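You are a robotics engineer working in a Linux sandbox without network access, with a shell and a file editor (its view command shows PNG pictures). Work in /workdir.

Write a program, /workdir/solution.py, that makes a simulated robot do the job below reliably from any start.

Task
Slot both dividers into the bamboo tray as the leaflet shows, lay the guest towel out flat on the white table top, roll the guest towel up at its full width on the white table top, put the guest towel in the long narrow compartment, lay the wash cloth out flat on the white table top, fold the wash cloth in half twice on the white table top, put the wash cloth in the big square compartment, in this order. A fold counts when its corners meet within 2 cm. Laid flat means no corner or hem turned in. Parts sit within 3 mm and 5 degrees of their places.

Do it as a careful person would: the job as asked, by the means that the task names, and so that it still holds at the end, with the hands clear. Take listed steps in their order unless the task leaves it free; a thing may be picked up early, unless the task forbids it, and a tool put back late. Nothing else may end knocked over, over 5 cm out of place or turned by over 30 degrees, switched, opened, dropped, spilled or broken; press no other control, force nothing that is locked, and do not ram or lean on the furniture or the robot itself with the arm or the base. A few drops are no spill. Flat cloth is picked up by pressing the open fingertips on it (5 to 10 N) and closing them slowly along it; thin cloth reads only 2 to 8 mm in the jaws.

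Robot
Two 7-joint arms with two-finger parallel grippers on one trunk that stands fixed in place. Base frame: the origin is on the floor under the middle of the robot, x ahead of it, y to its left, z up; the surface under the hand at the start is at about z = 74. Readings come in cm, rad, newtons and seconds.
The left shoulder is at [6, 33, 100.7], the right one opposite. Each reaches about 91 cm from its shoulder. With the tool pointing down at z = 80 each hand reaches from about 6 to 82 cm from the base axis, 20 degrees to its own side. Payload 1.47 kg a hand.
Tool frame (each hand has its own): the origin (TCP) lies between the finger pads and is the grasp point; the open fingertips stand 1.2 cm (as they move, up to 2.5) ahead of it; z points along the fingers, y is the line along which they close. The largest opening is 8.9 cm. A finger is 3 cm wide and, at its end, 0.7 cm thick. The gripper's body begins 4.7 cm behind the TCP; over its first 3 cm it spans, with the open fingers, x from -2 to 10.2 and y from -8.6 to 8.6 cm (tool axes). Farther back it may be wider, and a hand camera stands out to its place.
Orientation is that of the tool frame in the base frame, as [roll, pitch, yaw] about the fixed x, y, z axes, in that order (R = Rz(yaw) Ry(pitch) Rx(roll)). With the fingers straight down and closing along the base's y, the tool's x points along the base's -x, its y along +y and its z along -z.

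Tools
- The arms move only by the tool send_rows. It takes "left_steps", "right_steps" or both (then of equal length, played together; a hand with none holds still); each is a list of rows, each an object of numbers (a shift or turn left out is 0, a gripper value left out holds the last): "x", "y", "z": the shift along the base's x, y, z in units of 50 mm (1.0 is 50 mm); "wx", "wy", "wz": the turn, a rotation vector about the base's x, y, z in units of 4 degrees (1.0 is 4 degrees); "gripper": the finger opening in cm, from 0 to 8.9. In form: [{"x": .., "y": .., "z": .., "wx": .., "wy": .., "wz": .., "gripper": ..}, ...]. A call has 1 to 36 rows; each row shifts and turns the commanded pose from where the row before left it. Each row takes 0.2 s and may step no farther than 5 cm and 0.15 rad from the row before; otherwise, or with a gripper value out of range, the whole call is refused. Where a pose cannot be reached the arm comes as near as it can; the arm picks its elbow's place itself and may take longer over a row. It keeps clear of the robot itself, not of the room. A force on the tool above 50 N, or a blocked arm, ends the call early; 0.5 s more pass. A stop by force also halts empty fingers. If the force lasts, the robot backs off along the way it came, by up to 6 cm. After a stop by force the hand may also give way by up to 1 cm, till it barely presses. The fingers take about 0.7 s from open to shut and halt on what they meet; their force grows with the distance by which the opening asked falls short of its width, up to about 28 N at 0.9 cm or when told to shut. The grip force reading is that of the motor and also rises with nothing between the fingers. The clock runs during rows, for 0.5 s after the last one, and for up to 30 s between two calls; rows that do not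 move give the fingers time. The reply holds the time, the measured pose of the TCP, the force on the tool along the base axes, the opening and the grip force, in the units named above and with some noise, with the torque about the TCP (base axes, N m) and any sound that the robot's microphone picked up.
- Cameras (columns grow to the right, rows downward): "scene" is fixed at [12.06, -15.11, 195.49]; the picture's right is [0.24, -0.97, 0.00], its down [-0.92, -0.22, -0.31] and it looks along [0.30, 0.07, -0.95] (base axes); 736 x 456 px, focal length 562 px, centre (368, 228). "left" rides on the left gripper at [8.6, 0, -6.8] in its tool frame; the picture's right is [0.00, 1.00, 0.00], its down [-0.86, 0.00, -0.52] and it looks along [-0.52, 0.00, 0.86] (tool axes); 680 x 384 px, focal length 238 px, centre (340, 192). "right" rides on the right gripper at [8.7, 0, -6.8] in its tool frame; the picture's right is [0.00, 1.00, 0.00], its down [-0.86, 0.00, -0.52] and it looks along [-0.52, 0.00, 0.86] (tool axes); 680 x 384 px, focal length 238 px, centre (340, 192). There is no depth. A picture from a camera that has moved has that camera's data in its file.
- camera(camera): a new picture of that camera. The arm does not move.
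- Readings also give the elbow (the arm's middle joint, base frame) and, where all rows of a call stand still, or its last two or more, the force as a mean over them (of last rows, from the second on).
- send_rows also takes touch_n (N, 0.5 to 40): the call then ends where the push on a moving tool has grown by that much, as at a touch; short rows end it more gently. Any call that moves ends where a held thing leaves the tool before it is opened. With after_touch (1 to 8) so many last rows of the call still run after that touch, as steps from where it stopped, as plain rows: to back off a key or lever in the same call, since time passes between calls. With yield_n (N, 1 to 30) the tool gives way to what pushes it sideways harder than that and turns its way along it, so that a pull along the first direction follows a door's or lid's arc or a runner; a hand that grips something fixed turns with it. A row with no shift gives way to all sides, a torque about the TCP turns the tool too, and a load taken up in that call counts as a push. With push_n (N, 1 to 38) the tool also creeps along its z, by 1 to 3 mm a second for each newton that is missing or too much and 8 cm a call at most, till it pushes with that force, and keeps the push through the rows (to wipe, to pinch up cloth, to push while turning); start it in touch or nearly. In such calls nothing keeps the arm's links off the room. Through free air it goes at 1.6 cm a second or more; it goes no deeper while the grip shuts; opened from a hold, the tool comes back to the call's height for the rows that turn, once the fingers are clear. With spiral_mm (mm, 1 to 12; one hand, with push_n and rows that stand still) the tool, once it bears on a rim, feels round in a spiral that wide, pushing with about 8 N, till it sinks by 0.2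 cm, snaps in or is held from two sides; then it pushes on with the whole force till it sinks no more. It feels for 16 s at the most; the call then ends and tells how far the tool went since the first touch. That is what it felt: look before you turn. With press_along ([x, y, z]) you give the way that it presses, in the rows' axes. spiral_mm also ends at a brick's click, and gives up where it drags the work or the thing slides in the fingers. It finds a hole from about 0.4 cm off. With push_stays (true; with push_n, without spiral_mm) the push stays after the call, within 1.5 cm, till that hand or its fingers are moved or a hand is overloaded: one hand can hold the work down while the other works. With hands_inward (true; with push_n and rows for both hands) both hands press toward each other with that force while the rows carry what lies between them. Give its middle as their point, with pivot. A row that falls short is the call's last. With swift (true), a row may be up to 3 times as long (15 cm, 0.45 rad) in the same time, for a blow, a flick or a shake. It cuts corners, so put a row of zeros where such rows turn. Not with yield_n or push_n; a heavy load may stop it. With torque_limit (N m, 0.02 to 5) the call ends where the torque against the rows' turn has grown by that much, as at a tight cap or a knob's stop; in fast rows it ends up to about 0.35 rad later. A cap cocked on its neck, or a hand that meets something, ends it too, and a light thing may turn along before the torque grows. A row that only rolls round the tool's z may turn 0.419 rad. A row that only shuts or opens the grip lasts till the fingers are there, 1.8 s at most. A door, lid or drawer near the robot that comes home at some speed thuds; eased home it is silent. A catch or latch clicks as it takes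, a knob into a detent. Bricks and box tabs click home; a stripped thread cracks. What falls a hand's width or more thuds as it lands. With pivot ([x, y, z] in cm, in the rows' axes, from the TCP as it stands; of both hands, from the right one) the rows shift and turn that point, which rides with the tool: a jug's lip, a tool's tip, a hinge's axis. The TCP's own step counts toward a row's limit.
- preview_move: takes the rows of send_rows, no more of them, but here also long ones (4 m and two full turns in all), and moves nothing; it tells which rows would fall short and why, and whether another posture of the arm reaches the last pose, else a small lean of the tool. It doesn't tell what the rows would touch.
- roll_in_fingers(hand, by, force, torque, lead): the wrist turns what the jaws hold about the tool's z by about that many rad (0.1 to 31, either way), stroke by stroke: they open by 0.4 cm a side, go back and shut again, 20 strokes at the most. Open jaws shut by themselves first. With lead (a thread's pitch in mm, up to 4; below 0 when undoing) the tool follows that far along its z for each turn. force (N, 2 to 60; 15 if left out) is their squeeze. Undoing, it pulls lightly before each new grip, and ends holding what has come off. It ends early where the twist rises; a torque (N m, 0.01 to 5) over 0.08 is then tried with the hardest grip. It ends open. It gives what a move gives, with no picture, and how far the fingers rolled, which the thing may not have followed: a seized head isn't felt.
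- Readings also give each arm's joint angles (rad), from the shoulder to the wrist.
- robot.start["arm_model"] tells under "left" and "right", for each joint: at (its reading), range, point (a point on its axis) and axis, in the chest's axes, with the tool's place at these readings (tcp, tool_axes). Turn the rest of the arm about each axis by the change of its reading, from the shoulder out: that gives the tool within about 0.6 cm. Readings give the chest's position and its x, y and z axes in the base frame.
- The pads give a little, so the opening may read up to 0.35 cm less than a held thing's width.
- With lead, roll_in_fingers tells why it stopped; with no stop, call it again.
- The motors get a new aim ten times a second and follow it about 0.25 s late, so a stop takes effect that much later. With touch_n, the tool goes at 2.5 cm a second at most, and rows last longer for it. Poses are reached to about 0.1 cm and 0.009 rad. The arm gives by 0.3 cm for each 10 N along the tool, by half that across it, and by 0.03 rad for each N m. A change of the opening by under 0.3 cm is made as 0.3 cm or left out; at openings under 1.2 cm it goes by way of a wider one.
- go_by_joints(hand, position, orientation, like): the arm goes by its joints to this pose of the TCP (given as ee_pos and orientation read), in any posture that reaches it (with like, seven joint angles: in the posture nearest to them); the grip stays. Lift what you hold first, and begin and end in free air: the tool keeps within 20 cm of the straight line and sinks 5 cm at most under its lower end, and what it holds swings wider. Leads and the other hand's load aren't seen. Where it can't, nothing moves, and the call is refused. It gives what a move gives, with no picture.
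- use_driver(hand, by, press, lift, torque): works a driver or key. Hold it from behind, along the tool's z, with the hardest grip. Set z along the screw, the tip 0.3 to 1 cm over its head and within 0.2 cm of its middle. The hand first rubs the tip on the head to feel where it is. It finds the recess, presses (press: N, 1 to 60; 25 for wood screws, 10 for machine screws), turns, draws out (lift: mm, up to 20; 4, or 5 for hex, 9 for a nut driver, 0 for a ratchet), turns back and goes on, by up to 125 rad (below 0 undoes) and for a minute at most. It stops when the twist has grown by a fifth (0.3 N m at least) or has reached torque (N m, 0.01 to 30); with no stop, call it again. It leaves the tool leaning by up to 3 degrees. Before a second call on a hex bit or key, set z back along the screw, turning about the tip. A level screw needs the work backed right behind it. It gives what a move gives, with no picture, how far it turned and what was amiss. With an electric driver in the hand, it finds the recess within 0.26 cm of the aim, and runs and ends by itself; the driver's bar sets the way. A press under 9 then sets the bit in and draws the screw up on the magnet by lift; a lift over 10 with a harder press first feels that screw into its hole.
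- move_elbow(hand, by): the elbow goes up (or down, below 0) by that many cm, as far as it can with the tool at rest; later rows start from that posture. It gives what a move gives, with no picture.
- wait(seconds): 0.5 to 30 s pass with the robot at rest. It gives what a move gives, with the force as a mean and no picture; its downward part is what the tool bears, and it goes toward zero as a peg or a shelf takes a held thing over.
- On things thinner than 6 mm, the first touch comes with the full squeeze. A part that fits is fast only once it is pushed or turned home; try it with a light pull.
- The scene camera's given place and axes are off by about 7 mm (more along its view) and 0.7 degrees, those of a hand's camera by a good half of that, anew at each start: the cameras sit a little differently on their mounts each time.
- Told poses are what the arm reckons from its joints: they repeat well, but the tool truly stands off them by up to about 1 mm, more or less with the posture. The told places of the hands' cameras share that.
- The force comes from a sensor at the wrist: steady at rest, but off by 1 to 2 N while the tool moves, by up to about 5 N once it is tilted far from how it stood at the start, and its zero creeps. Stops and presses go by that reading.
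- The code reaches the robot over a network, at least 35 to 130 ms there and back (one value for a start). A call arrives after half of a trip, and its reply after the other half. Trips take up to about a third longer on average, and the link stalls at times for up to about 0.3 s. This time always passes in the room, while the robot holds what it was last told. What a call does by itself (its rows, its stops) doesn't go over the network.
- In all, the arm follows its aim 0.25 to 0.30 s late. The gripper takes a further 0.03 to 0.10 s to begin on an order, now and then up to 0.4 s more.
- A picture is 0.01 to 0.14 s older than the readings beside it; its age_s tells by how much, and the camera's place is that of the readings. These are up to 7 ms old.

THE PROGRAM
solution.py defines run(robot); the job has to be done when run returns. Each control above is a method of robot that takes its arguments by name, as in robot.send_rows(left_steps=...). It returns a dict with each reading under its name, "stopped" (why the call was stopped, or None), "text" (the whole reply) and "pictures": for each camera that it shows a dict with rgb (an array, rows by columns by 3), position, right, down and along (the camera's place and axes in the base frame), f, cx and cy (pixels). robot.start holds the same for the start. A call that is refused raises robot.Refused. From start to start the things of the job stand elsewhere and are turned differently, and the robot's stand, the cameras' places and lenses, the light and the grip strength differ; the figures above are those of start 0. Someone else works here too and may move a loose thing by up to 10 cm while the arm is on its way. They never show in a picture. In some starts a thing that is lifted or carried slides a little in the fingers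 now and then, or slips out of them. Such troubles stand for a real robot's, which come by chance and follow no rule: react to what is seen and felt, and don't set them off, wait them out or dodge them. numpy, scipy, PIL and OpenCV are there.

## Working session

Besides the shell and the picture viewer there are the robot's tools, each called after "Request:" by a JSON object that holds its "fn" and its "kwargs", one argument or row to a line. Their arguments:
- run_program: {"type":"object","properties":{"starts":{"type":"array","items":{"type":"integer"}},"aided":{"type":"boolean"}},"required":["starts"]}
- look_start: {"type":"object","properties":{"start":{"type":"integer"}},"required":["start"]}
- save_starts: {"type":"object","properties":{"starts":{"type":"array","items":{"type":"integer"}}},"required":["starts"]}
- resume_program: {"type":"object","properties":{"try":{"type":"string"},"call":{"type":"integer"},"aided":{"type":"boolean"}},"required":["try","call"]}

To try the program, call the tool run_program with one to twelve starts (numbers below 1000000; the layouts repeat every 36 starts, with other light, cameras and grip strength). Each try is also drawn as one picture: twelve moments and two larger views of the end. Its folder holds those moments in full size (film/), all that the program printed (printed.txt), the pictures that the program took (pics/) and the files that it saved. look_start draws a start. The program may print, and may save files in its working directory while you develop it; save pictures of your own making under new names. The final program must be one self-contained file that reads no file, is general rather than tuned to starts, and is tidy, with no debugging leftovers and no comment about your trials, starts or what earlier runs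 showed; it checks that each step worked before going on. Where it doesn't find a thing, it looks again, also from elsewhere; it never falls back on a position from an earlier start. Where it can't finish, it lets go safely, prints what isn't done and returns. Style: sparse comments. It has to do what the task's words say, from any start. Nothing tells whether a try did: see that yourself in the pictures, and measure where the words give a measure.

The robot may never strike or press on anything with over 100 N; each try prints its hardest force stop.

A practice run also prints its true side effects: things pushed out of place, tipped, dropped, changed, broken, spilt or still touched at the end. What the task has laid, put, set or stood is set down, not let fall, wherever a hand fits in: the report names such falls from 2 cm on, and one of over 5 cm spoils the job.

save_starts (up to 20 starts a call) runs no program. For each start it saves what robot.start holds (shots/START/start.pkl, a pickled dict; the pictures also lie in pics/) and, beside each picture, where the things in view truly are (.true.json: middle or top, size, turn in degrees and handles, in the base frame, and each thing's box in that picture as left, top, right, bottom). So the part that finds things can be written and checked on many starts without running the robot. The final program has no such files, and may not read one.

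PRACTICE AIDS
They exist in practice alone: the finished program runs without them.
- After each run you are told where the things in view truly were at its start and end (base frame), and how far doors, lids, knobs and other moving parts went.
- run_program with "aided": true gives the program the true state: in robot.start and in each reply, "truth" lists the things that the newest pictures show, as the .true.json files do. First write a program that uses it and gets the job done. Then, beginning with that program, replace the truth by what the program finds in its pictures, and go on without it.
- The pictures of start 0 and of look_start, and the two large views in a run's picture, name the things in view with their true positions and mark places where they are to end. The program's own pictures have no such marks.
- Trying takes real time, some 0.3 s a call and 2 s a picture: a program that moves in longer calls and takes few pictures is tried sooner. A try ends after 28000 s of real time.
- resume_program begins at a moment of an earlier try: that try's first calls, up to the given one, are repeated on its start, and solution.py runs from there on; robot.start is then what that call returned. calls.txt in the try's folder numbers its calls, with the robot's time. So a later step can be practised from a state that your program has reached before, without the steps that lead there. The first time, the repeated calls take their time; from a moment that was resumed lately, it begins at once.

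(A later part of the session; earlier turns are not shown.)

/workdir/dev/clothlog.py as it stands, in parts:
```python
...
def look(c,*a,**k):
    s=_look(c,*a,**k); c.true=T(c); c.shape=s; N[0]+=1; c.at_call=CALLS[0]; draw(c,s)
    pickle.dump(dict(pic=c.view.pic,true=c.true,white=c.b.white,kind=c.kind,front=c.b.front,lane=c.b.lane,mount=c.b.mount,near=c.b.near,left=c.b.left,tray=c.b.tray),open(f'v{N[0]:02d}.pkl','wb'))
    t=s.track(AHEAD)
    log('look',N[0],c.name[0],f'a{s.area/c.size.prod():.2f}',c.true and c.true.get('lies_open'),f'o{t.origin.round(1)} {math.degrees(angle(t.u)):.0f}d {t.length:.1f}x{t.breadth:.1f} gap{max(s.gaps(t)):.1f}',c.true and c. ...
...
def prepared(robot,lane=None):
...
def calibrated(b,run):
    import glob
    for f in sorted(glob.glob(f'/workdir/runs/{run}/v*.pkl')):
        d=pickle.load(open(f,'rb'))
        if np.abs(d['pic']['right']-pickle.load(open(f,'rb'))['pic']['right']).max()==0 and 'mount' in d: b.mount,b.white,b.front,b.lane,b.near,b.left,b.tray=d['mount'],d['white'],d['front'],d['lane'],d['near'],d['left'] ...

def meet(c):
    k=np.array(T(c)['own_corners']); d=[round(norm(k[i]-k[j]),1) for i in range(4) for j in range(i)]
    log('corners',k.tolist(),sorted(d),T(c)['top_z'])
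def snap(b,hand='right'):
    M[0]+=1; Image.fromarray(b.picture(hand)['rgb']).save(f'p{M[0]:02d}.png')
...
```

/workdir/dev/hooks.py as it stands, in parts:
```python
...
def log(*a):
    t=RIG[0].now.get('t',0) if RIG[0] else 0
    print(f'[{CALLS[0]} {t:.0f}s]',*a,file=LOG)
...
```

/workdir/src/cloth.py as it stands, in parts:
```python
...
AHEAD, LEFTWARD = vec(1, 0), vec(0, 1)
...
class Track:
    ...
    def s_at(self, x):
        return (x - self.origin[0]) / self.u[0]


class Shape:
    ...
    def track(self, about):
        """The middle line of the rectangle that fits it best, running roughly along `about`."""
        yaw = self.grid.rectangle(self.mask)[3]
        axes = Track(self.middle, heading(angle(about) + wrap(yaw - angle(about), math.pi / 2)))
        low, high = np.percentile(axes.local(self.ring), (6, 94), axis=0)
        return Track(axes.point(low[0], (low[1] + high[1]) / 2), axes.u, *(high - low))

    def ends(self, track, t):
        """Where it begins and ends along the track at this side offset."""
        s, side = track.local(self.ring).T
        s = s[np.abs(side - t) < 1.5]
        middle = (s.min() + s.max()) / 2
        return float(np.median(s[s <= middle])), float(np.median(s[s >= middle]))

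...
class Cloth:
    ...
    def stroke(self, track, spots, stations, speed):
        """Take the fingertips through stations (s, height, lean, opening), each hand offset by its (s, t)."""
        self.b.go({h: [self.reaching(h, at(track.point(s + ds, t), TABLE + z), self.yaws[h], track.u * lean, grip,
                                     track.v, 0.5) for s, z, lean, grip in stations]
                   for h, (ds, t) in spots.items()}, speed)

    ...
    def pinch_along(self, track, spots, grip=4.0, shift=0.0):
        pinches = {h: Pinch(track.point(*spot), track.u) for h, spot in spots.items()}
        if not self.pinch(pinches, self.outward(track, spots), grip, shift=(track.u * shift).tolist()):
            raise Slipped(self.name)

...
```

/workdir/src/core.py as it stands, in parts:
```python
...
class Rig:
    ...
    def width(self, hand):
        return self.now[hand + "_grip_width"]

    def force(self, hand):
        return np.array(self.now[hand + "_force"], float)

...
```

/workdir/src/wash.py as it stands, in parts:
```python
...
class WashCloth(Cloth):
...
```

```bash
cd /workdir; cat src/towel.py src/wash.py src/main.py dev/clothlog.py dev/hooks.py
```

```text
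from cloth import *

# ---------------------------------------------------------------- the guest towel

NOSE = 43.0  # the x at which the roll is kept while it grows
SPREAD = {"left": 8.0, "right": -8.0}
ABREAST = {h: (0, t) for h, t in SPREAD.items()}
NARROW = vec(-10.05, 0, 0), vec(9.5, 33.0)


class Towel(Cloth):
    def __init__(self, bench):
        super().__init__(bench, GREEN, vec(27.6, 39.6), "guest towel")

    def turn_hem(self, shape):
        """The first turn: the near hem over onto the towel."""
        track = shape.track(AHEAD)
        self.pinch_along(track, {h: (shape.ends(track, t)[0] + 1.0, t) for h, t in SPREAD.items()})
        s = min(track.s_at(max(self.b.near + 2.5, NOSE - 6)), 0)
        end = (s + 10.3, 1.7, -0.6)
        self.stroke(track, ABREAST, [(1, 0.8, 0, 0), (s + 1, 0.8, 0, 0)], 10)
        self.stroke(track, ABREAST, [(s + 3.1, 2.5, 0, 0), (s + 5.8, 3.6, -0.3, 0), (s + 8.5, 3.2, -0.6, 0), (*end, 0)], 8)
        self.let_go(track, ABREAST, *end, 1.5)
        self.place = track.point(s + 22)

    def flip(self, track, noses, thick, opening, radius):
        """Half a turn more: take the roll's near side and bring it over to the far side."""
        lean = 0.44
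        spots = {h: (noses[h], t) for h, t in SPREAD.items()}
        self.yaws = self.outward(track, spots)

        def jaws(s, z, gap, grip):
            return s + gap / 2 * math.cos(lean), z + gap / 2 * math.sin(lean), lean, grip

        self.b.travel({h: self.reaching(h, at(track.point(*spot), TABLE + 9), self.yaws[h], track.u * 0.2, opening)
                       for h, spot in spots.items()}, 88)
        stations = [jaws(s, z, opening, opening) for s, z in ((-1.5, 5), (-1, 0.4), (-0.1, 0.4))]
        for grip in np.linspace(opening, 0, 9)[1:]:
            gap = max(grip, thick)
            stations.append(jaws((opening - gap) * 0.3 - 0.1, max(0.4, 0.1 + 0.8 * thick - gap * math.sin(lean)), gap, grip))
        self.stroke(track, spots, stations + stations[-1:] * 2, 15)
        if not self.holding(*HANDS):
            raise Slipped(self.name)
        nose = np.mean(list(noses.values()))
        pivot = min(track.s_at(NOSE - 1.3), nose + 3)
        end = (pivot + radius + 0.5, 1.3 + 0.4 * thick, -0.6)
        self.stroke(track, ABREAST, [(0.7 * nose + 0.3 * pivot - 0.9, 0.6 + 0.7 * radius, 0.17, 0), (pivot, 0.8 + radius, -0.26, 0),
                                     (pivot + 0.7 * radius, 1 + 0.7 * radius, -0.5, 0), (*end, 0)], 8)
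        self.let_go(track, ABREAST, *end, thick + 0.6)
        self.place = track.point(pivot + track.length / 2 - 3)

    def wrap_tail(self, track, noses, hems):
        """Bring the last of the towel up and over the roll."""
        self.pinch_along(track, {h: (hems[h] - 1.0, t) for h, t in SPREAD.items()})
        nose, hem, r = np.mean(list(noses.values())), np.mean(list(hems.values())), 2.4
        shift = max(track.s_at(NOSE + 4) - nose, 0)
        far, near = nose + 3.2, nose + 2.1
        free = hem - 2.2 - far
        stations = [(hem - 1 + shift, 0.8, 0, 0)]
        for a in np.linspace(0.35, 3 * math.pi / 2, 14):
            centre, left = (far, free - r * a) if a <= math.pi else (near, free - r * a - (far - near))
            if left < 0:
                break
            s, z = vec(centre + shift, r) + heading(a - math.pi / 2) * r + heading(a) * left
            stations.append((s, max(z + 0.6 * (a > 2), 2.0), 0.5 * min(a / math.pi, 1) ** 2, 0))
        self.stroke(track, ABREAST, stations, 9)
        self.let_go(track, ABREAST, *stations[-1][:3], 1.8)
        self.place = track.point(nose + shift + 3)

    def shape_up(self, shape):
        """Roll it up. Returns the roll's track, or None if it has gone wrong."""
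        self.turn_hem(shape)
        turns = 0
        for _ in range(14):
            shape = self.look()
            track = shape.track(AHEAD)
            raised = Shape.of(self.view, self.kind, TABLE + min(0.95 + 0.5 * turns, 2.3))
            if (abs(track.breadth - self.size[0] - 0.7) > 2.2 or track.length > 35.5 or abs(track.u[1]) > 0.4
                    or shape.area < 0.78 * track.length * track.breadth):
                return None
            if track.length < 9.3:
                return raised.track(AHEAD) if turns > 2 else None
            noses = {h: raised.ends(track, t)[0] for h, t in SPREAD.items()}
            try:
                if turns == 0:
                    self.flip(track, noses, 0.8, 4.0, 4.8)
                elif 12.5 < track.length < 17.5:
                    self.wrap_tail(track, noses, {h: shape.ends(track, t)[1] for h, t in SPREAD.items()})
                else:
                    self.flip(track, noses, min(0.8 + 0.16 * turns, 1.45), 3.2, 3.8)
                turns += 1
            except Slipped:
                self.release(HANDS, 3)
        return None

    def stow(self, track):
        b = self.b
        middle = track.point(track.length / 2)
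        yaw = b.yaw("right", middle, angle(track.v), math.pi)

        def around(z, grip):
            return self.reaching("right", at(middle, TABLE + z), yaw, grip=grip, way=track.v)

        def over(z):
            goal = b.tray.point(NARROW[0])
            return pose(at(goal, z), b.yaw("right", goal, b.tray.yaw + math.pi / 2, math.pi), grip=2.8)

        b.travel({"right": around(7, OPEN)}, 90)
        if b.move({"right": around(0.5, OPEN)}, touch_n=5):
            raise Blocked("the roll is not where it was seen")
        b.go({"right": [around(0.4, grip) for grip in (7.5, 6, 4.5, 2.8, 2.8)]}, 10)
        b.go({"right": b.within_reach("right", moved(b.pose("right"), dz=18))}, 10)
        self.over_tray(lambda: over(95))
        b.go({"right": [over(95), over(FLOOR + 10)]}, 10)
        b.move({"right": over(FLOOR + 3.0)}, touch_n=6)
        P = b.pose("right")
        b.go({"right": [moved(P, grip=4.5), moved(P, grip=6), moved(P, grip=6), moved(P, dz=10, grip=6)]}, 8)
        extent = self.in_tray(*NARROW, 3.0)
        return extent is not None and extent[1] > 24
from towel import *

# ---------------------------------------------------------------- the wash cloth

SQUARE = vec(5.05, -6.5, 0), vec(19.5, 20.0)


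class WashCloth(Cloth):
    def __init__(self, bench):
        super().__init__(bench, YELLOW, vec(27.6, 27.6), "wash cloth")

    def double(self, shape, track, sides, bias, grip, end):
        """Pinch the middle line, lift till the halves hang together, and draw them out with the fold at `end`."""
        self.pinch_along(track, {h: (np.mean(shape.ends(track, t)) + bias, t) for h, t in sides.items()}, grip)
        spots = {h: (0, t) for h, t in sides.items()}
        middle, drop = track.length / 2, (self.size[0] - grip) / 2 + 1.5
        start = end + drop + 9
        self.stroke(track, spots, [(middle, 3, 0, 0), (middle, drop + 1, 0, 0), (start, drop + 1, 0, 0)], 10)
        self.stroke(track, spots, [(start - 7, drop - 2.5, 0, 0), (start - 11, drop - 5.5, 0, 0), (end + 4, 3, 0, 0),
                                   (end, 1.8, 0, 0)], 8)
        self.release(list(spots), 4)
        self.place = track.point(end + 5)

    def folded(self, about, length, breadth, height):
        """Its outline and track if no layer stands out so far that the corners would not meet."""
        self.look()
        shape = Shape.of(self.view, self.kind, TABLE + height)
        track = shape.track(about)
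        if abs(track.length - length) < 1.0 and abs(track.breadth - breadth) < 1.2 and max(shape.gaps(track)) < 1.8:
            return shape
        return None

    def shape_up(self, shape):
        """Fold it twice. Returns the track from the second fold to the loose edges, or None if it has gone wrong."""
        track = shape.track(AHEAD)
        self.double(shape, track, {"left": 8.5, "right": -8.5}, 0.3, 5.0, track.s_at(max(44, self.b.near + 6)))
        shape = self.folded(AHEAD, 13.7, 27.6, 0.7)
        if shape:
            self.double(shape, shape.track(LEFTWARD), {"right": 0}, 0.85, 6.0, 6)
            shape = self.folded(LEFTWARD, 14.0, 13.7, 1.3)
        if shape:
            track = shape.track(LEFTWARD)
            return Track(track.point(shape.ends(track, 0)[0]), track.u)
        return None

    def stow(self, track):
        """Take it by its fold and draw it in over the compartment's edge, so that all layers trail."""
        b = self.b

        def way():
            u = heading(math.pi / 2 + wrap(b.tray.yaw, math.pi / 2))
            return Track(b.tray.point(SQUARE[0])[:2] + u * 9.8, u)

        def over(s, z):
            return self.reaching("right", at(way().point(-s), FLOOR + z), yaw + angle(way().u) - angle(track.u))

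        self.pinch_along(track, {"right": (1.1, 0)}, 4.5, 1.6)
        yaw = self.yaws["right"]
        b.go({"right": [self.reaching("right", at(self.tip("right"), TABLE + z), yaw) for z in (4, 20)]}, 10)
        self.over_tray(lambda: over(-6, 19))
        b.go({"right": [over(-6, 17), over(0, 13.5), over(6, 9), over(11, 6), over(13.5, 3), over(15, 1.8)]}, 8)
        self.release(["right"], 4)
        extent = self.in_tray(*SQUARE, 1.3)
        return extent is not None and np.abs(extent - 14).max() < 1.8
from wash import *

# ---------------------------------------------------------------- the job


def run(robot):
    bench = Bench(robot)
    towel, wash = Towel(bench), WashCloth(bench)
    steps = [("looking over the table", bench.survey),
             ("slotting the long divider", Slotter(bench, LONG, "long divider").run),
             ("slotting the short divider", Slotter(bench, SHORT, "short divider").run),
             ("clearing a place for the towel", lambda: (bench.find_lane(), wash.park())),
             ("laying out, rolling and stowing the guest towel", lambda: towel.run(wash)),
             ("laying out, folding and stowing the wash cloth", wash.run)]
    try:
        while steps:
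            steps[0][1]()
            steps.pop(0)
    except (Failed, Slipped, Blocked, robot.Refused) as reason:
        print(f"Stopped: {reason}. Not done: " + "; ".join(name for name, _ in steps))
    bench.finish()
from hooks import *
from wash import *
import cloth, os
from PIL import Image
START=int(os.getcwd().split('start')[-1]) if 'start' in os.getcwd() else 0
def T(c): return truth().get(c.name)
N=[0]
def label(c,xy):
    t=c.true
    if not t: return '?'
    d=[norm(vec(*k[:2])-xy) for k in t['own_corners']]; i=int(np.argmin(d))
    return f'{i}@{d[i]:.1f}' if d[i]<4 else '-'
def draw(c,shape,extra=None):
    m=shape.middle; g=Grid(m-27,m+27,0.18)
    im=sample(c.view.pic['rgb'],project(c.view.pic,g.points(LYING))); im=np.clip(im*(200/np.percentile(im,85)),0,255).astype(np.uint8)[::-1,::-1].copy()
    def uv(p): q=g.cell(p[:2]); return (int(im.shape[1]-q[0]),int(im.shape[0]-q[1]))
    for k in shape.corners: cv2.circle(im,uv(k.xy),int(2+5*k.quality),(0,0,255),1)
    if c.true:
        for i,k in enumerate(c.true['own_corners']): cv2.putText(im,str(i),uv(vec(*k)),0,.5,(255,0,0),1); cv2.circle(im,uv(vec(*k)),2,(255,0,0),-1)
    for h,p in (extra or {}).items(): cv2.line(im,uv(p.xy-p.across*3),uv(p.xy+p.across*3),(255,0,255) if h=='left' else (0,255,255),2)
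    cv2.putText(im,f'{N[0]} c{c.at_call} a{shape.area/c.size[0]/c.size[1]:.2f} o{c.true and c.true.get("lies_open")}',(3,14),0,.5,(0,0,0),2)
    Image.fromarray(im).save(f'v{N[0]:02d}{c.name[0]}.png')
_look=Cloth.look
def look(c,*a,**k):
    s=_look(c,*a,**k); c.true=T(c); c.shape=s; N[0]+=1; c.at_call=CALLS[0]; draw(c,s)
    pickle.dump(dict(pic=c.view.pic,true=c.true,white=c.b.white,kind=c.kind,front=c.b.front,lane=c.b.lane,mount=c.b.mount,near=c.b.near,left=c.b.left,tray=c.b.tray),open(f'v{N[0]:02d}.pkl','wb'))
    t=s.track(AHEAD)
    log('look',N[0],c.name[0],f'a{s.area/c.size.prod():.2f}',c.true and c.true.get('lies_open'),f'o{t.origin.round(1)} {math.degrees(angle(t.u)):.0f}d {t.length:.1f}x{t.breadth:.1f} gap{max(s.gaps(t)):.1f}',c.true and c.true.get('top_z')); return s
Cloth.look=look
_pinch=Cloth.pinch
def pinch(c,p,y,*a,**k):
    draw(c,c.shape,p); r=_pinch(c,p,y,*a,**k); log('pinch',[(label(c,p[h].corner.xy) if p[h].corner else h[0],c.b.width(h),round(norm(c.b.pose(h)[4:6]),2)) for h in p]); return r
Cloth.pinch=pinch
W=lambda c,*a:(fmt(a),[c.b.width(h) for h in HANDS])
trace(Cloth,'pull_taut',W); trace(Cloth,'lay',W); trace(Bench,'find_lane',lambda b:fmt((b.near,b.left,b.front,b.lane)))
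_holding=Cloth.holding
def holding(c,*h): r=_holding(c,*h); c.widths=[c.b.width(k) for k in h]; return r
Cloth.holding=holding
M=[0]
def profile(c,track,tag='',s=3.0):
    """side view of the roll's left end"""
    b=c.b; end=track.point(s,track.breadth/2); yaw=angle(track.v)
    b.rest('right')
    b.travel({'left':pose(at(end+track.v*5,85),yaw,-track.v*.3)},92); b.go({'left':pose(at(end+track.v*4.7,80.5),yaw,-track.v*.45)})
    pic=b.picture('left'); M[0]+=1; k=16
    S,Z=np.meshgrid(np.arange(-9,15,1/k),np.arange(82,73,-1/k)); P=np.dstack([end[0]+S*track.u[0],end[1]+S*track.u[1],Z])
    im=sample(pic['rgb'],project(pic,P)); im=np.clip(im*(215/np.percentile(im,90)),0,255).astype(np.uint8)
    for x in range(0,24): cv2.line(im,(x*k,9*k-(10 if x%5==1 else 4)),(x*k,9*k),(255,0,0),1)
    cv2.putText(im,f'{M[0]} {tag}',(5,16),0,.5,(0,0,255),2); Image.fromarray(im).save(f'p{M[0]:02d}.png')
    b.go({'left':pose(at(end+track.v*5,88),yaw,-track.v*.3)})
def prepared(robot,lane=None):
    resume(robot); b=Bench(robot); RIG[0]=b
    from dv import truth0
    t=truth0(START); tb=t['white table top']['top']; b.near,b.left=tb[0]-35.2,tb[1]+70.3
    b.tray=Box.standing(TRAY,t['bamboo tray']['centre'],math.radians(t['bamboo tray']['yaw']))
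    for h in HANDS:
        if b.now[h+'_grasp_force']>8: b.grip[h]=0.0
    if lane is not None: b.front,b.lane=max(b.near+3.5,37),lane
    return b
def calibrated(b,run):
    import glob
    for f in sorted(glob.glob(f'/workdir/runs/{run}/v*.pkl')):
        d=pickle.load(open(f,'rb'))
        if np.abs(d['pic']['right']-pickle.load(open(f,'rb'))['pic']['right']).max()==0 and 'mount' in d: b.mount,b.white,b.front,b.lane,b.near,b.left,b.tray=d['mount'],d['white'],d['front'],d['lane'],d['near'],d['left'],d['tray']; return

def meet(c):
    k=np.array(T(c)['own_corners']); d=[round(norm(k[i]-k[j]),1) for i in range(4) for j in range(i)]
    log('corners',k.tolist(),sorted(d),T(c)['top_z'])
def snap(b,hand='right'):
    M[0]+=1; Image.fromarray(b.picture(hand)['rgb']).save(f'p{M[0]:02d}.png')
trace(WashCloth,'double',lambda c,*a:[c.b.width(h) for h in HANDS])
_fo=WashCloth.folded
def folded(c,about,l,bb,h):
    r=_fo(c,about,l,bb,h); s=Shape.of(c.view,c.kind,TABLE+h); t=s.track(about)
    log('folded',r is not None,f'{t.length:.1f}x{t.breadth:.1f} gap{max(s.gaps(t)):.1f}',[round(float(np.ptp(s.ends(t,k*t.breadth))),1) for k in (-.33,0,.33)]); c.true and meet(c); return r
WashCloth.folded=folded
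_in=Cloth.in_tray
def in_tray(c,*a):
    r=_in(c,*a); log('in_tray',c.name,r,T(c) and T(c)['top_z']); Image.fromarray(c.view.pic['rgb']).save(f't{CALLS[0]:03d}.png')
    if c.kind==YELLOW and T(c): meet(c)
    return r
Cloth.in_tray=in_tray
for n in ('flatten','set_down','retrieve','park'): trace(Cloth,n)
for k in (Towel,WashCloth): trace(k,'stow'); trace(k,'shape_up')
trace(Towel,'wrap_tail',lambda c,*a:c.widths); trace(Towel,'flip',lambda c,*a:c.widths)
trace(Bench,'refind_tray')
import sys; sys.path[:0]=['/workdir/src','/workdir/dev']
import numpy as np, math, pickle, time, functools, traceback
import core
from core import *
np.set_printoptions(precision=2,suppress=True,linewidth=200)
LOG=open('log.txt','a',buffering=1)
RIG=[None]
def log(*a):
    t=RIG[0].now.get('t',0) if RIG[0] else 0
    print(f'[{CALLS[0]} {t:.0f}s]',*a,file=LOG)
CALLS=[0]
def truth(rig=None): return {t['name']:t for t in (rig or RIG[0]).now.get('truth',[])}
_take=Rig.take
def take(self,r):
    RIG[0]=self; CALLS[0]+=1
    r=_take(self,r)
    for k in r:
        if 'sound' in k or 'heard' in k: log('SOUND',k,r[k])
    return r
Rig.take=take
_send=Rig.send
def send(self,rows,**o):
    try: r=_send(self,rows,**o)
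    except Slipped as e: log('SLIPPED',str(e)[:50],*[(self.pose(h)[:3],self.width(h)) for h in rows]); raise
    if r and not ("touch_n" in o and "as much as was asked" in r): log("STOP",o,r[:110],*[(self.pose(h)[:3],self.force(h)) for h in rows])
    return r
Rig.send=send
def fmt(v):
    if hasattr(v,'yaw') and hasattr(v,'size'): return f'Box({v.p},{math.degrees(v.yaw):.1f})'
    if isinstance(v,(float,np.floating)): return f'{v:.2f}'
    if isinstance(v,(tuple,list)): return '('+', '.join(fmt(x) for x in v[:8])+')'
    s=str(v); return type(v).__name__ if ' object at ' in s or len(s)>150 else s
def trace(owner,name,after=None):
    f=getattr(owner,name)
    @functools.wraps(f)
    def g(*a,**k):
        r=f(*a,**k); log(name,'->',fmt(r),after(*a,**k) if after else ''); return r
    setattr(owner,name,g)
def resume(robot):
    if 'arm_model' not in robot.start or 'left_ee_pos' not in robot.start:
        s=robot.wait(seconds=0.5); s['arm_model']=pickle.load(open('/workdir/shots/0/start.pkl','rb'))['arm_model']; robot.start=s
```

```bash
cd /workdir; cat src/wood.py
```

```text
from bench import *

# ---------------------------------------------------------------- dividers

FLOOR = TABLE + WALL
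RIM = TABLE + TRAY[2]
BITE = 2.3  # from the TCP to the middle of a divider held by its faces


def seat(tray, size):
    """Where a divider belongs. The short one's x points at the tray's wall."""
    if size is LONG:
        return Box.standing(size, tray.point(vec(CROSS[0], 0, 0)), tray.yaw + math.pi / 2, FLOOR)
    middle = (CROSS[0] + LONG[1] / 2 + TRAY[0] / 2 - WALL) / 2
    return Box.standing(size, tray.point(vec(middle, CROSS[1], 0)), tray.yaw, FLOOR)


def axes(x, z):
    return np.array([x, np.cross(z, x), z]).T


def backed(P, by, grip=None):
    return moved(P, *(frame(P)[1][:, 2] * -by), grip=grip)


class Slotter:
    """Takes a divider with the right hand and slots it into the tray."""

    def __init__(self, bench, size, name):
        self.b, self.size, self.name = bench, size, name
        self.held = None  # the divider in the tool's frame
        self.pointing = None  # where its +x pointed when it was last held

    # -- finding and taking

    def allowed(self, xy):
        return (xy[..., 0] < self.b.near + 44) | (xy[..., 1] > self.b.left - 89)

    def only_mine(self, view):
        if self.size is SHORT:
            view.hide(seat(self.b.tray, LONG), 0.9)
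        return view

    def locate(self):
        b = self.b
        for view in b.overviews("right"):
            if not b.track_tray(view):
                b.refind_tray()
            for middle, yaw in strips(self.only_mine(view), self.size[0], Grid((20, -90), (105, 45), 0.4), self.allowed):
                across = b.yaw("right", middle, yaw + math.pi / 2, math.pi)
                top = self.only_mine(b.look("right", eye_pose(at(middle - heading(across) * 3, 106), across + 0.15)))
                for middle, yaw in strips(top, self.size[0], Grid.around(middle, 26, 0.25), self.allowed)[:1]:
                    side = b.look("right", eye_pose(at(middle - heading(across) * 14, 99), across, 0.45))
                    views = [top, self.only_mine(side)]
                    box = fit_divider(views, self.size, middle, yaw)
                    if box:
                        return right_way_long(box, views, self.pointing) if self.size is LONG else box
        raise Failed(f"the {self.name} was not found")

    def hand_pose(self, hand, p, R, grip):
        yaw, lean = split(R)
        return pose(p, self.b.yaw(hand, p, yaw), lean, grip)

    def grasp_pose(self, box):
        """Over the divider's middle, leaning only as far as the reach demands."""
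        b = self.b
        goal = seat(b.tray, self.size)
        turns = [wrap(goal.yaw - box.yaw)] + [wrap(goal.yaw - box.yaw + math.pi)] * (self.size is SHORT)
        options = []
        for sign in (1, -1):
            yaw = b.yaw("right", box.p, angle(sign * box.R[:, 0]))
            for by in turns:
                end = b.yaw("right", goal.p, yaw + by)
                options.append((max(abs(yaw - b.bearing("right", box.p)), abs(end - b.bearing("right", goal.p))), sign))
        x, up = min(options)[1] * box.R[:, 0], box.R[:, 2] * np.sign(box.R[2, 2])
        away = box.R[:, 1] * np.sign(box.R[:, 1] @ (box.p - b.arms["right"].shoulder))
        for lean in np.arange(0, 0.85, 0.02):
            z = away * math.sin(lean) - up * math.cos(lean)
            P = self.hand_pose("right", box.p + up - z * (BITE - 1), axes(x, z), 3.2 + 1.5 * lean)
            if b.slack("right", P) > 0.5:
                return P
        raise Failed(f"the {self.name} is out of reach")

    def shows(self, view, box, y, z):
        """The share of a line along the box that looks like a divider."""
        line = np.linspace(-1, 1, 40)[:, None] * vec(self.size[0] / 2 - 1.5, 0, 0) + vec(0, y, z)
        kinds = view.kinds(box.point(line))
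        return (kinds == WALNUT).sum() / max((kinds != HIDDEN).sum(), 8)

    def pick_standing(self, box):
        b = self.b
        P = self.grasp_pose(box)
        view = self.only_mine(b.look("right", backed(P, 10, OPEN)))
        if max(self.shows(view, box, y, 2.4 * np.sign(box.R[2, 2])) for y in np.linspace(-0.8, 0.8, 9)) < 0.8:
            return False
        b.go({"right": backed(P, 5)})
        b.settle({"right": backed(P, 5)})
        if not b.move({"right": P}, 5, touch_n=5):
            b.send({"right": [{"gripper": g} for g in (2.0, 1.2, 0.0, 0.0)]})
            if 0.2 < b.width("right") < 0.9:
                self.take_hold(box)
                P = b.pose("right")
                b.go({"right": backed(P, 3)}, 5)
                b.go({"right": b.within_reach("right", backed(P, 10), 0.3)}, 15)
                return True
        b.go({"right": [moved(b.pose("right"), grip=P[6]), backed(P, 10)]}, 10)
        return False

    def take_hold(self, box):
        """The jaws turn the divider into their own plane."""
        p, R = self.b.tool("right")
        sign = np.sign(box.R[:, 0] @ R[:, 0])
        self.held = Box(self.size, vec((box.p - p) @ R[:, 0], 0, BITE), np.diag([sign, -sign, -1]))

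    def drag(self, box, by):
        """Slide a lying divider with a fingertip."""
        b = self.b
        away = unit((box.p - b.arms["right"].shoulder)[:2])
        for lean in np.arange(0, 0.9, 0.05):
            z = down(0, away * lean)[:, 2]
            P = pose(box.p + UP * 1.5 - z * tip_reach(0), b.bearing("right", box.p), away * lean, 0)
            if b.slack("right", P) > 1.5:
                break
        b.travel({"right": P}, 88)
        b.move({"right": moved(P, dz=-2)}, 3, touch_n=3)
        b.move({"right": moved(b.pose("right"), *by)}, 4, push_n=5)
        b.go({"right": b.within_reach("right", moved(b.pose("right"), dz=8))})

    def gripping(self, hand, box, grip, opening):
        """The pose of a hand that has `grip`, its place and axes in the divider's frame."""
        return self.hand_pose(hand, box.point(grip[0]), box.R @ grip[1], opening)

    def pick_lying(self, box):
        """Take a fallen divider by its edges, and have it passed back by its faces."""
        b = self.b
        face = vec(0, np.sign(box.R[2, 1]), 0)
        edges = min(((face * (tip_reach(5) - 0.3), axes(vec(s, 0, 0), -face)) for s in (1, -1)),
                    key=lambda g: b.twist("right", self.gripping("right", box, g, 0)))
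        P = self.gripping("right", box, edges, 6.6)
        if b.slack("right", P) < 1:
            self.drag(box, unit((b.arms["right"].shoulder - box.p)[:2]) * (3 - b.slack("right", P)))
            return False
        b.travel({"right": backed(P, 5)}, 90)
        b.settle({"right": backed(P, 5)})
        touched = b.move({"right": backed(P, -0.9)}, 3, touch_n=3)
        if (b.pose("right") - P)[2] > 0.3:
            b.go({"right": backed(P, 6)})
            aside = unit(box.R[:2, 2])
            inside = norm((box.p - b.tray.p)[:2]) < 17
            self.drag(box, aside * 2.5 * np.sign(aside @ ((b.tray.p if inside else P[:3] * vec(0, 1, 1)) - box.p)[:2]))
            return False
        P = backed(b.pose("right"), 0.45 if touched else 0.7)
        b.go({"right": P}, 5)
        b.send({"right": [{"gripper": g} for g in (5.8, 5.2, 4.6, 3.5, 3.5)]})
        if abs(b.width("right") - self.size[2]) > 0.5:
            b.go({"right": [P, backed(P, 8)]}, 10)
            return False
        self.held = Box(self.size, -edges[0] @ edges[1], edges[1].T)
        b.go({"right": b.within_reach("right", moved(b.pose("right"), dz=12))}, 10)
        self.turn_up(face, edges)
        return True

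    def turn_up(self, face, edges):
        b = self.b
        x = edges[1][:, 0]
        foot = (vec(0, 0, -BITE) - x * 7.5, axes(-x, UP))
        head = (vec(0, 0, BITE), axes(x, -UP))
        z, y = unit(vec(0, -1, -1)), unit(vec(0, -1, 1)) * face[1]
        first = Box(self.size, vec(48, 0, 92), axes(np.cross(y, z), z))
        second = Box(self.size, first.p, turn(vec(-math.pi / 4, 0, 0)) @ first.R)
        b.travel({"right": self.gripping("right", first, edges, 3.5),
                  "left": backed(self.gripping("left", first, foot, 3.5), 9)}, 94, 18)
        for giver, taker, box, grip in (("right", "left", first, foot), ("left", "right", second, head)):
            if taker == "right":
                b.go({"left": self.gripping("left", box, foot, 0), "right": backed(self.gripping("right", box, head, 3.5), 9)}, 15)
            b.move({taker: self.gripping(taker, box, grip, 3.5)}, 6, touch_n=8)
            b.send({taker: [{"gripper": g} for g in (2.0, 1.2, 0.0, 0.0)]})
            self.check_hold(taker)
            P = moved(b.pose(giver), grip=b.width(giver) + 2.5)
            b.go({giver: [P, P, P, backed(P, 9)]}, 12)
        self.held = Box(self.size, -head[0] @ head[1], head[1].T)
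        P = b.pose("right")
        b.go({"left": b.rest_pose("left"), "right": pose(moved(P, dy=-12)[:3], P[3], grip=0)}, 18)

    # -- carrying and slotting

    def in_hand(self):
        p, R = self.b.tool("right")
        return Box(self.size, p + R @ self.held.p, R @ self.held.R)

    def hand_for(self, box):
        R = box.R @ self.held.R.T
        return self.hand_pose("right", box.p - R @ self.held.p, R, 0)

    def over_seat(self, height):
        P = self.hand_for(seat(self.b.tray, self.size))
        return moved(P, dz=height - P[2])

    def carry(self):
        b = self.b
        if self.size is SHORT:
            twists = []
            for self.held in (self.held.reversed(), self.held):
                twists.append((b.twist("right", self.over_seat(90)), self.held))
            self.held = min(twists, key=lambda t: t[0])[1]
        here = b.pose("right")
        clear = pose(vec(min(here[0], b.near + 22), here[1], 89), here[3], grip=0)
        b.go({"right": [clear, self.over_seat(89)]}, 18)

    def check_hold(self, hand="right"):
        if self.b.width(hand) < 0.2:
            raise Slipped(self.name)

    def aim(self):
        """See where the tray is now and how the divider sits in the jaws."""
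        b = self.b
        for _ in range(3):
            view = b.look("right", self.over_seat(91), 88)
            self.check_hold()
            if b.track_tray(view):
                box = fit(self.in_hand(), [view], (WALNUT,), vec(0, 0.2, 0, 0, 0, 0.01), (12, 6, 3, 2))[0]
                p, R = b.tool("right")
                self.held = Box(self.size, (box.p - p) @ R, R.T @ box.R)
                return
            b.refind_tray()
        raise Failed("the tray was lost from sight")

    def square_up(self):
        """Press the divider's lower edge on the tray's rim: that levels it and tells how deep it is held."""
        b = self.b
        goal = seat(b.tray, self.size)
        x, y, _ = TRAY / 2 - WALL / 2
        walls = [vec(-x, 0, 0), vec(x, 0, 0)] if self.size is LONG else [vec(5.9, y, 0), vec(5.9, -y, 0)]
        poses = [self.hand_for(Box.standing(self.size, b.tray.point(w), goal.yaw, RIM)) for w in walls]
        P = max(poses, key=lambda Q: min(b.slack("right", Q), 4))
        b.go({"right": [moved(P, dz=6), moved(P, dz=3.5)]}, 18)
        b.settle({"right": moved(P, dz=3.5)})
        if b.move({"right": moved(P, dz=-1.2)}, 1.8, touch_n=11):
            self.held.p[2] += b.pose("right")[2] - P[2]
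        b.go({"right": moved(b.pose("right"), dz=4.5)}, 12)

    def slot(self, inset):
        """Dip one end into its slot, feel it up to the slot's back, level the divider and push it home."""
        b = self.b
        goal = seat(b.tray, self.size)
        end = -1 if self.size is SHORT else np.sign(self.held.R[0, 0])
        top, dip = (FLOOR + LONG[2] if self.size is SHORT else RIM), 0.9
        corner = vec(end * self.size[0] / 2, 0, -self.size[2] / 2)

        def stage(z, tilt):
            R = goal.R @ turn(vec(0, end * tilt, 0))
            spot = at(goal.point(corner - vec(end * inset, 0, 0)), z)
            return self.hand_for(Box(self.size, spot - R @ corner, R))

        b.go({"right": [moved(stage(top + 1, 0.055), dz=2.5), stage(top + 1, 0.055)]}, 15)
        b.settle({"right": stage(top + 1, 0.055)})
        torque = b.feel("right")[1]

        def caught():
            return abs((b.feel("right")[1] - torque) @ goal.R[:, 1]) > 0.22

        if b.move({"right": stage(top - dip, 0.055)}, 2, touch_n=4) or caught():
            return False
        force = b.force("right")
        while inset > -1.5:
            inset -= 0.1
            b.move({"right": stage(top - dip, 0.055)}, 2)
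            if (force - b.force("right")) @ goal.R[:, 0] * end > 0.8:
                self.held.p += self.held.R[:, 0] * end * (inset + 0.05)
                inset = 0.07
                break
        if b.move({"right": [stage(top - dip, 0.055), stage(RIM - dip, 0)]}, 1.5, touch_n=4) or caught():
            return False
        b.move({"right": stage(FLOOR - 1, 0)}, 3, touch_n=12)
        return b.pose("right")[2] < stage(FLOOR, 0)[2] + 1.2

    def insert(self):
        b = self.b
        for inset in (0.4, 0.7, 0.25, 1.2, 0.5, 1.8):
            self.aim()
            self.square_up()
            done = self.slot(inset)
            self.check_hold()
            P = b.pose("right")
            if done:
                b.go({"right": [moved(P, grip=1.5), moved(P, grip=3), moved(P, grip=3), moved(P, dz=6, grip=3)]}, 12)
                return
            b.go({"right": moved(P, dz=6)}, 6)
        raise Failed(f"the {self.name} does not go into its slots")

    def seated(self):
        """Press on its top to feel that it is right down, and look."""
        b = self.b
        goal = seat(b.tray, self.size)
        P = pose(at(goal.p, FLOOR + self.size[2] + tip_reach(0)), b.pose("right")[3], grip=0)
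        b.go({"right": [moved(P, dz=4), moved(P, dz=4), moved(P, dz=1.5)]}, 10)
        b.move({"right": moved(P, dz=-1)}, 2, touch_n=12)
        if abs(b.pose("right")[2] - P[2]) > 0.35:
            return False
        across = b.yaw("right", goal.p, goal.yaw + math.pi / 2, math.pi)
        view = b.look("right", eye_pose(at(goal.p[:2] - heading(across) * 12, 106), across, 0.2))
        if not b.track_tray(view):
            b.refind_tray()
            return self.seated()
        goal = seat(b.tray, self.size)
        return max(self.shows(view, goal, 0, z) for z in (1.9, 2.2, 2.5)) > 0.8 and self.shows(view, goal, 0, 4.2) < 0.2

    def run(self):
        b = self.b
        for _ in range(8):
            try:
                box = self.locate()
                if self.pick_standing(box) if abs(box.R[2, 2]) > 0.6 else self.pick_lying(box):
                    self.carry()
                    self.insert()
                    if self.seated():
                        return
            except Slipped:
                self.pointing = self.in_hand().R[:, 0]
                b.go({h: b.within_reach(h, backed(b.pose(h), 6, 6)) for h in HANDS})
                b.rest("left")
        raise Failed(f"the {self.name} is not in its slots")
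```

```bash
cd /workdir; cat runs/045_start0/log.txt; echo; cat runs/042_start0/log.txt; ls runs/045_start0 runs/045_start0/film; tail -n 45 runs/045_start0/calls.txt | cut -c1-200; cat dev/lg.sh dev/vs.py dev/rows.py
```

```text
[4 818s] look 1 w a0.98 0.98 o[34.5 17.3] 3d 27.3x27.6 gap0.9 74.9
[8 834s] pinch [('l', 0.48, 0.0), ('r', 0.48, 0.0)]
[11 845s] double -> None [4.0, 3.96]
[15 853s] look 2 w a0.37 0.38 o[43.7 13.7] -1d 16.6x20.3 gap4.4 79.7
[15 853s] folded False 16.5x20.1 gap4.4 [13.7, 16.2, 12.7]
[15 853s] corners [[55.9, 3.8, 74.3], [43.0, 13.7, 74.5], [58.9, 24.7, 74.3], [56.6, 4.4, 74.6]] [1.0, 16.3, 16.5, 19.3, 20.4, 21.1] 79.7
[15 853s] shape_up -> None 
[18 862s] pinch [('r', 0.44, 0.0)]
[27 878s] in_tray wash cloth None 79.7
[27 878s] corners [[53.7, -31.3, 78.1], [33.8, -18.3, 74.3], [57.9, -28.2, 74.3], [48.8, -48.6, 74.9]] [6.5, 18.3, 22.3, 24.1, 26.1, 33.8] 79.7
[27 878s] stow -> False 

[4 818s] look 1 w a0.98 0.98 o[34.5 17.2] 3d 27.3x27.6 gap0.9 74.9
[8 839s] pinch [('l', 0.72, 0.0), ('r', 0.48, 0.01)]
[10 843s] corners [[63.4, 6.4, 74.9], [61.6, 32.6, 75.4], [62.5, 32.9, 75.3], [64.4, 6.3, 75.3]] [1.0, 1.1, 26.3, 26.4, 26.5, 26.7] 89.1
[19 864s] look 2 w a0.52 0.52 o[42.8 17.9] 4d 14.1x28.0 gap0.6 75.9
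[19 864s] corners [[56.5, 5.2, 74.3], [54.9, 32.4, 74.3], [55.7, 32.9, 74.8], [57.5, 5.3, 74.5]] [1.0, 1.1, 27.2, 27.2, 27.7, 27.7] 75.9
[25 882s] STOP {} out of reach (array([61.35, 37.73, 95.78]), array([ 0.1,  0.1, -0.6]))
[28 895s] pinch [('r', 1.0, 0.01)]
[30 898s] corners [[57.0, 25.0, 76.1], [56.4, 28.8, 75.6], [57.0, 31.8, 78.0], [56.9, 24.6, 77.0]] [1.0, 3.9, 3.9, 4.5, 7.1, 7.3] 90.3
[37 915s] look 3 w a0.30 0.28 o[43.9 11.5] -2d 14.2x16.7 gap2.1 78.1
[37 915s] corners [[55.7, 19.4, 74.3], [56.2, 19.9, 74.8], [58.3, 18.1, 75.2], [56.7, 13.7, 74.3]] [0.9, 2.8, 3.0, 4.8, 5.8, 6.2] 78.1
[38 921s] STOP {} stopped in row 22 (right hand): the force on the tool passed its limit at 50 N (the readings are from after th (array([40.56,  9.26, 76.5 ]), array([-0.6, -0.7,  3.1]))
runs/045_start0:
calls.txt
film
film.png
log.txt
pics
printed.txt
solution.py
t027.png
v01.pkl
v01w.png
v02.pkl
v02w.png

runs/045_start0/film:
00_814s.png
01_814s.png
02_814s.png
03_860s.png
04_860s.png
05_860s.png
06_860s.png
07_860s.png
08_860s.png
09_882s.png
10_882s.png
11_882s.png
360 767.7 s send_rows
361 768.6 s send_rows
362 768.6 s camera
363 775.2 s send_rows
364 778.1 s send_rows
365 781.0 s send_rows
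366 790.0 s send_rows
367 792.0 s send_rows
368 795.5 s send_rows
369 796.7 s send_rows
370 799.5 s send_rows
371 804.0 s send_rows
372 806.3 s send_rows
373 812.4 s send_rows
374 813.6 s send_rows
375 814.4 s send_rows
376 814.5 s camera
377 815.8 s send_rows
378 817.0 s send_rows
379 817.8 s send_rows
380 817.9 s camera
381 824.7 s send_rows
382 827.5 s send_rows
383 830.3 s send_rows
384 834.0 s send_rows
385 838.2 s send_rows
386 842.4 s send_rows
387 844.7 s send_rows
388 850.7 s send_rows
389 851.9 s send_rows
390 852.8 s send_rows
391 852.9 s camera
392 857.1 s send_rows
393 859.6 s send_rows
394 862.0 s send_rows
395 864.6 s send_rows
396 867.3 s send_rows
397 868.1 s send_rows
398 868.2 s camera
399 873.0 s send_rows
400 875.3 s send_rows
401 877.7 s send_rows
402 878.5 s send_rows
403 878.6 s camera
404 881.7 s send_rows
#!/bin/bash
# lg.sh RUN pattern starts...
r=$1; p=$2; shift; shift
for s in "$@"; do echo "== $s"; egrep "$p" /workdir/runs/${r}_start$s/log.txt | sed 's/  */ /g; s/stopped in row//; s/the force on the tool changed by as much as was asked; the commanded pose now [a-z]*/TOUCH/; s/the commanded pose is now the measured one//; s/array//g; s/\[ /[/g; s/ \]/]/g; s/ -> None//' | cut -c1-${W:-200}; done
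import sys,glob; sys.path.insert(0,'/workdir/dev')
from dv import *
# vs.py cols width pattern...
fs=[f for p in sys.argv[3:] for f in sorted(glob.glob('/workdir/runs/'+p))]
ims=[]
for f in fs:
    im=np.array(Image.open(f).convert('RGB')); cv2.putText(im,f.split('start')[-1].split('/')[0],(3,im.shape[0]-5),0,.7,(255,0,255),2); ims.append(im)
grid(ims,int(sys.argv[1]),int(sys.argv[2])); print(len(ims))
import sys,glob; sys.path.insert(0,'/workdir/dev')
from dv import *
# rows.py RUN pattern width maxcols [crop x0 x1]: one row per start
run,pat,w,mc=sys.argv[1],sys.argv[2],int(sys.argv[3]),int(sys.argv[4])
ims=[]
dirs=sorted(glob.glob(f'/workdir/runs/{run}_start*'),key=lambda d:int(d.split('start')[-1]))
if len(sys.argv)>5: dirs=[d for d in dirs if d.split('start')[-1] in sys.argv[5:]]
for d in dirs:
    fs=sorted(glob.glob(d+'/'+pat))[-mc:]; row=[np.array(Image.open(f).convert('RGB')) for f in fs]
    if not row: continue
    cv2.putText(row[0],d.split('start')[-1],(3,row[0].shape[0]-12),0,.7,(255,0,255),2)
    ims+=row+[np.zeros_like(row[0])]*(mc-len(row))
grid(ims,mc,w)
```

```bash
cd /workdir; python3 dev/vs.py 4 480 '045_start0/v0*.png' '045_start0/film/03*.png' '045_start0/film/02*.png'; ls runs/045_start0/pics | tail; cat dev/dv.py | head -60
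```

```text
4
437_right.json
437_right.png
441_right.json
441_right.png
452_right.json
452_right.png
460_right.json
460_right.png
465_right.json
465_right.png
import sys; sys.path.insert(0,'/workdir/src')
from core import *
import pickle, time
from PIL import Image
np.set_printoptions(precision=2,suppress=True,linewidth=160)
def truth(rig):
    return {t['name']:t for t in rig.now.get('truth',[])}
def ortho(pic,x0,x1,y0,y1,z=74.2,s=10):
    xs=x1-(np.arange(int((x1-x0)*s))+.5)/s; ys=y1-(np.arange(int((y1-y0)*s))+.5)/s
    P=np.stack([*np.meshgrid(xs,ys,indexing='ij'),np.full((len(xs),len(ys)),z)],-1)
    uv=project(pic,P).astype(np.float32)
    return cv2.remap(pic['rgb'],uv[...,0],uv[...,1],cv2.INTER_CUBIC)
_n=[0]
def snap(rig,cam,tag='',names=('guest towel','wash cloth'),quiet=False):
    pic=rig.picture(cam); T=truth(rig)
    _n[0]+=1
    im=pic['rgb'].copy()
    for n in names:
        if n in T:
            for i,c in enumerate(T[n]['own_corners']):
                u=project(pic,vec(*c)); 
                if np.abs(u).max()<3000: cv2.circle(im,tuple(int(v) for v in u),2,(255,0,0),-1); cv2.putText(im,str(i),(int(u[0])+3,int(u[1])),0,.4,(255,0,0),1)
    cv2.putText(im,f'{_n[0]} {tag}',(5,20),0,.7,(0,0,255),2)
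    Image.fromarray(im).save(f's{_n[0]:02d}.png')
    pickle.dump(dict(pic=pic,now={k:v for k,v in rig.now.items() if k!='pictures'},tag=tag,cam=cam),open(f's{_n[0]:02d}.pkl','wb'))
    if not quiet and names[0] in T: print(_n[0],tag,{k:v for k,v in T[names[0]].items() if k not in('name','corners')})
    return pic
def st(rig,h,tag=''):
    print(tag,h,rig.pose(h),'w',rig.width(h),'F',rig.force(h),'t',rig.now['t'],(rig.now['stopped'] or '')[:45])
def pinch(rig,h,xy,yaw,w=4.0,lean=(0,0),push=7,z0=81):
    P=pose(at(xy,z0),yaw,lean,w)
    rig.move({h:[moved(P,dz=6),P]}); 
    rig.move({h:moved(P,dz=-10)},touch_n=4); st(rig,h,'touch')
    rig.send({h:[dict(gripper=float(g)) for g in [w,w,*np.linspace(w,0,8),0,0]]},push_n=push); st(rig,h,'shut')
def corners(rig,n='guest towel'):
    return np.array(truth(rig)[n]['own_corners'])
def sides(c): return np.round([norm(c[i]-c[(i+1)%4]) for i in range(4)],1)

_Rig=Rig
class Rig(_Rig):
    def __init__(self,robot):
        if 'arm_model' not in robot.start or 'left_ee_pos' not in robot.start:
            s=robot.wait(seconds=0.5); s['arm_model']=pickle.load(open('/workdir/shots/0/start.pkl','rb'))['arm_model']
            robot.start=s
        super().__init__(robot)
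        for h in HANDS:
            if self.now[h+'_grasp_force']>8: self.grip[h]=0.0
def pin(rig,spec,w=6.0,push=7,z0=80,hi=8,n=6):
    # spec: hand -> (xy,yaw,lean)
    P={h:pose(at(s[0],z0),s[1],s[2],w) for h,s in spec.items()}
    rig.move({h:[moved(p,dz=hi),p] for h,p in P.items()})
    for h,p in P.items():
        rig.move({h:moved(p,dz=76.0-z0)},touch_n=3)
    rig.send({h:[dict(gripper=float(g)) for g in [w,*np.linspace(w,0,n),0]] for h in P},push_n=push)
    for h in P: st(rig,h,'shut')
def cyaw(rig,h,xy,d,away=None):
    b=rig.bearing(h,xy); ys=[b+wrap(angle(d)+s*math.pi/2-b) for s in (1,-1)]
    if away is not None: return min(ys,key=lambda y:heading(y)@unit(away-xy)+(abs(y-b)>2.6)*9)
    return min(ys,key=lambda y:abs(y-b))
def both(rig): return rig.pose('left'),rig.pose('right')
```

View /workdir/dev/a.png

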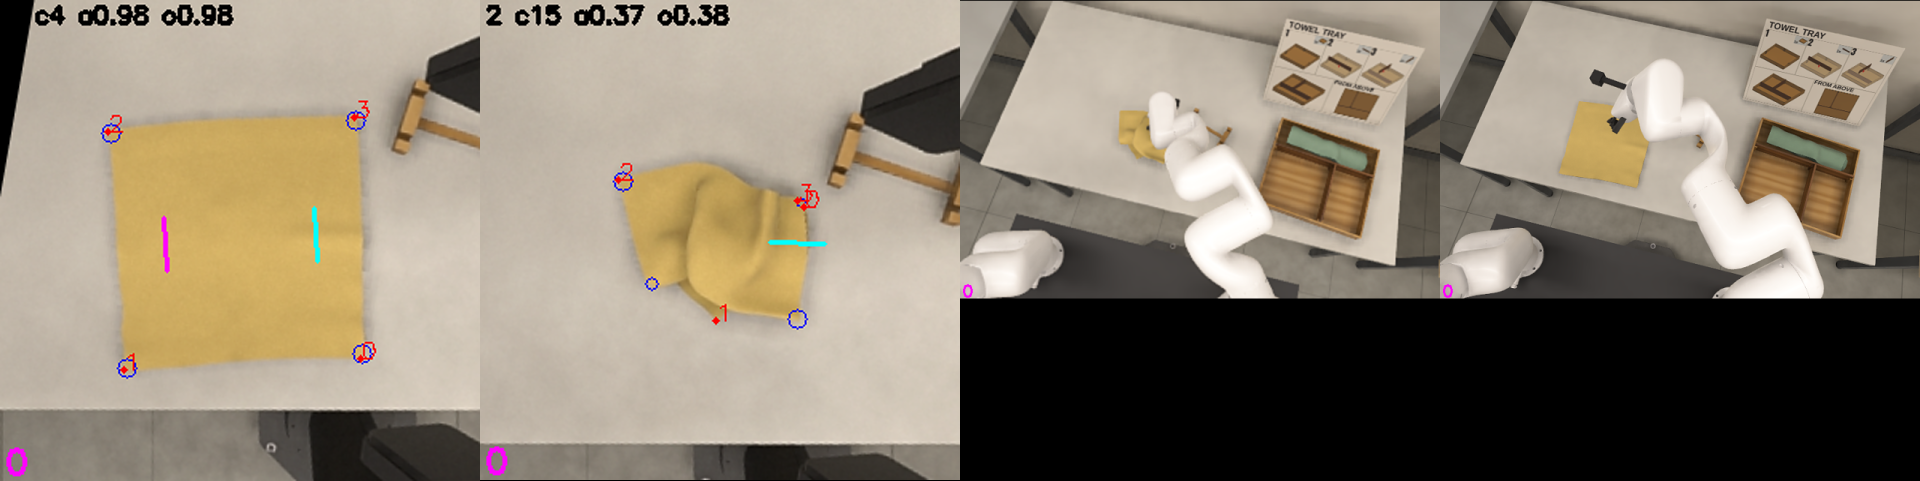

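```bash
cd /workdir; cat > solution.py <<'EOF'
import sys; sys.path[:0]=['/workdir/dev']
from clothlog import *
def run(robot):
    b=prepared(robot,4.6); calibrated(b,'033_start0')
    c=WashCloth(b); c.place=vec(49,18)
    shape=c.look(); track=shape.track(AHEAD)
    sides={"left": 8.5, "right": -8.5}; bias=.3; grip=5.0; end=track.s_at(44)
    c.pinch_along(track, {h: (np.mean(shape.ends(track, t)) + bias, t) for h, t in sides.items()}, grip)
    spots = {h: (0, t) for h, t in sides.items()}
    middle, drop = track.length / 2, (c.size[0] - grip) / 2 + 1.5
    start = end + drop + 9
    for st in [(middle,1,0,0),(middle, 3, 0, 0),(middle, 6, 0, 0), (middle, drop + 1, 0, 0), (start, drop + 1, 0, 0),(start - 7, drop - 2.5, 0, 0)]:
        c.stroke(track, spots, [st], 10); log(st,[(b.width(h),b.now[h+'_grasp_force'],b.force(h)) for h in HANDS]); snap(b,'left'); snap(b,'right'); meet(c)
EOF
```

```text
(no output)
```

Request:
{"fn": "resume_program", "kwargs": {
  "try": "041_start0",
  "call": 376,
  "aided": true
}}

```text
start 0: the program ran to its end; ended at 853 s after 26 calls; force stops 0; side effects: wash cloth is still touched; picture: runs/046_start0/film.png
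truly, at the start (base frame, cm): bamboo tray middle [51.0, -46.8, 76.2], turned 173.0 degrees; long divider middle [62.0, -7.1, 76.9], turned -108.0 degrees; short divider middle [57.7, -5.6, 76.9], turned -108.0 degrees; guest towel middle [42.9, 31.3, 76.1], its own corners [[31.7, 27.8, 74.5], [45.3, 20.8, 76.9], [54.7, 21.0, 74.8], [34.2, 34.5, 78.6]], 29% lying open; white table top top [64.0, -5.0, 74.0], turned -90.0 degrees; long narrow compartment top [61.0, -47.9, 74.6], turned 173.0 degrees; wash cloth middle [69.7, 21.9, 76.0], its own corners [[74.3, 9.0, 74.3], [72.3, 23.0, 74.3], [72.8, 32.5, 74.3], [59.4, 19.0, 74.8]], 32% lying open; big square compartment top [46.8, -39.7, 74.6], turned 173.0 degrees; divider rack middle [59.8, -7.1, 74.9], turned -108.0 degrees; leaflet middle [84.8, -44.9, 87.3], turned -91.0 degrees
truly, at the end (base frame, cm): bamboo tray middle [51.1, -46.6, 76.2], turned 174.0 degrees; long divider middle [55.8, -47.1, 77.1], turned -96.0 degrees; short divider middle [45.8, -49.8, 77.1], turned 173.0 degrees; guest towel middle [61.2, -48.1, 76.8], its own corners [[60.2, -34.4, 77.3], [55.4, -59.4, 78.4], [59.1, -61.7, 75.8], [63.9, -36.2, 76.0]], 18% lying open; white table top top [64.0, -5.0, 74.0], turned -90.0 degrees; long narrow compartment top [61.1, -47.7, 74.6], turned 174.0 degrees; wash cloth middle [60.0, 18.9, 78.9], its own corners [[62.3, 5.2, 74.3], [62.1, 32.7, 74.3], [63.3, 32.9, 74.4], [64.2, 5.3, 74.3]], 24% lying open; big square compartment top [46.9, -39.5, 74.6], turned 174.0 degrees; divider rack middle [59.8, -7.1, 74.9], turned -108.0 degrees
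```

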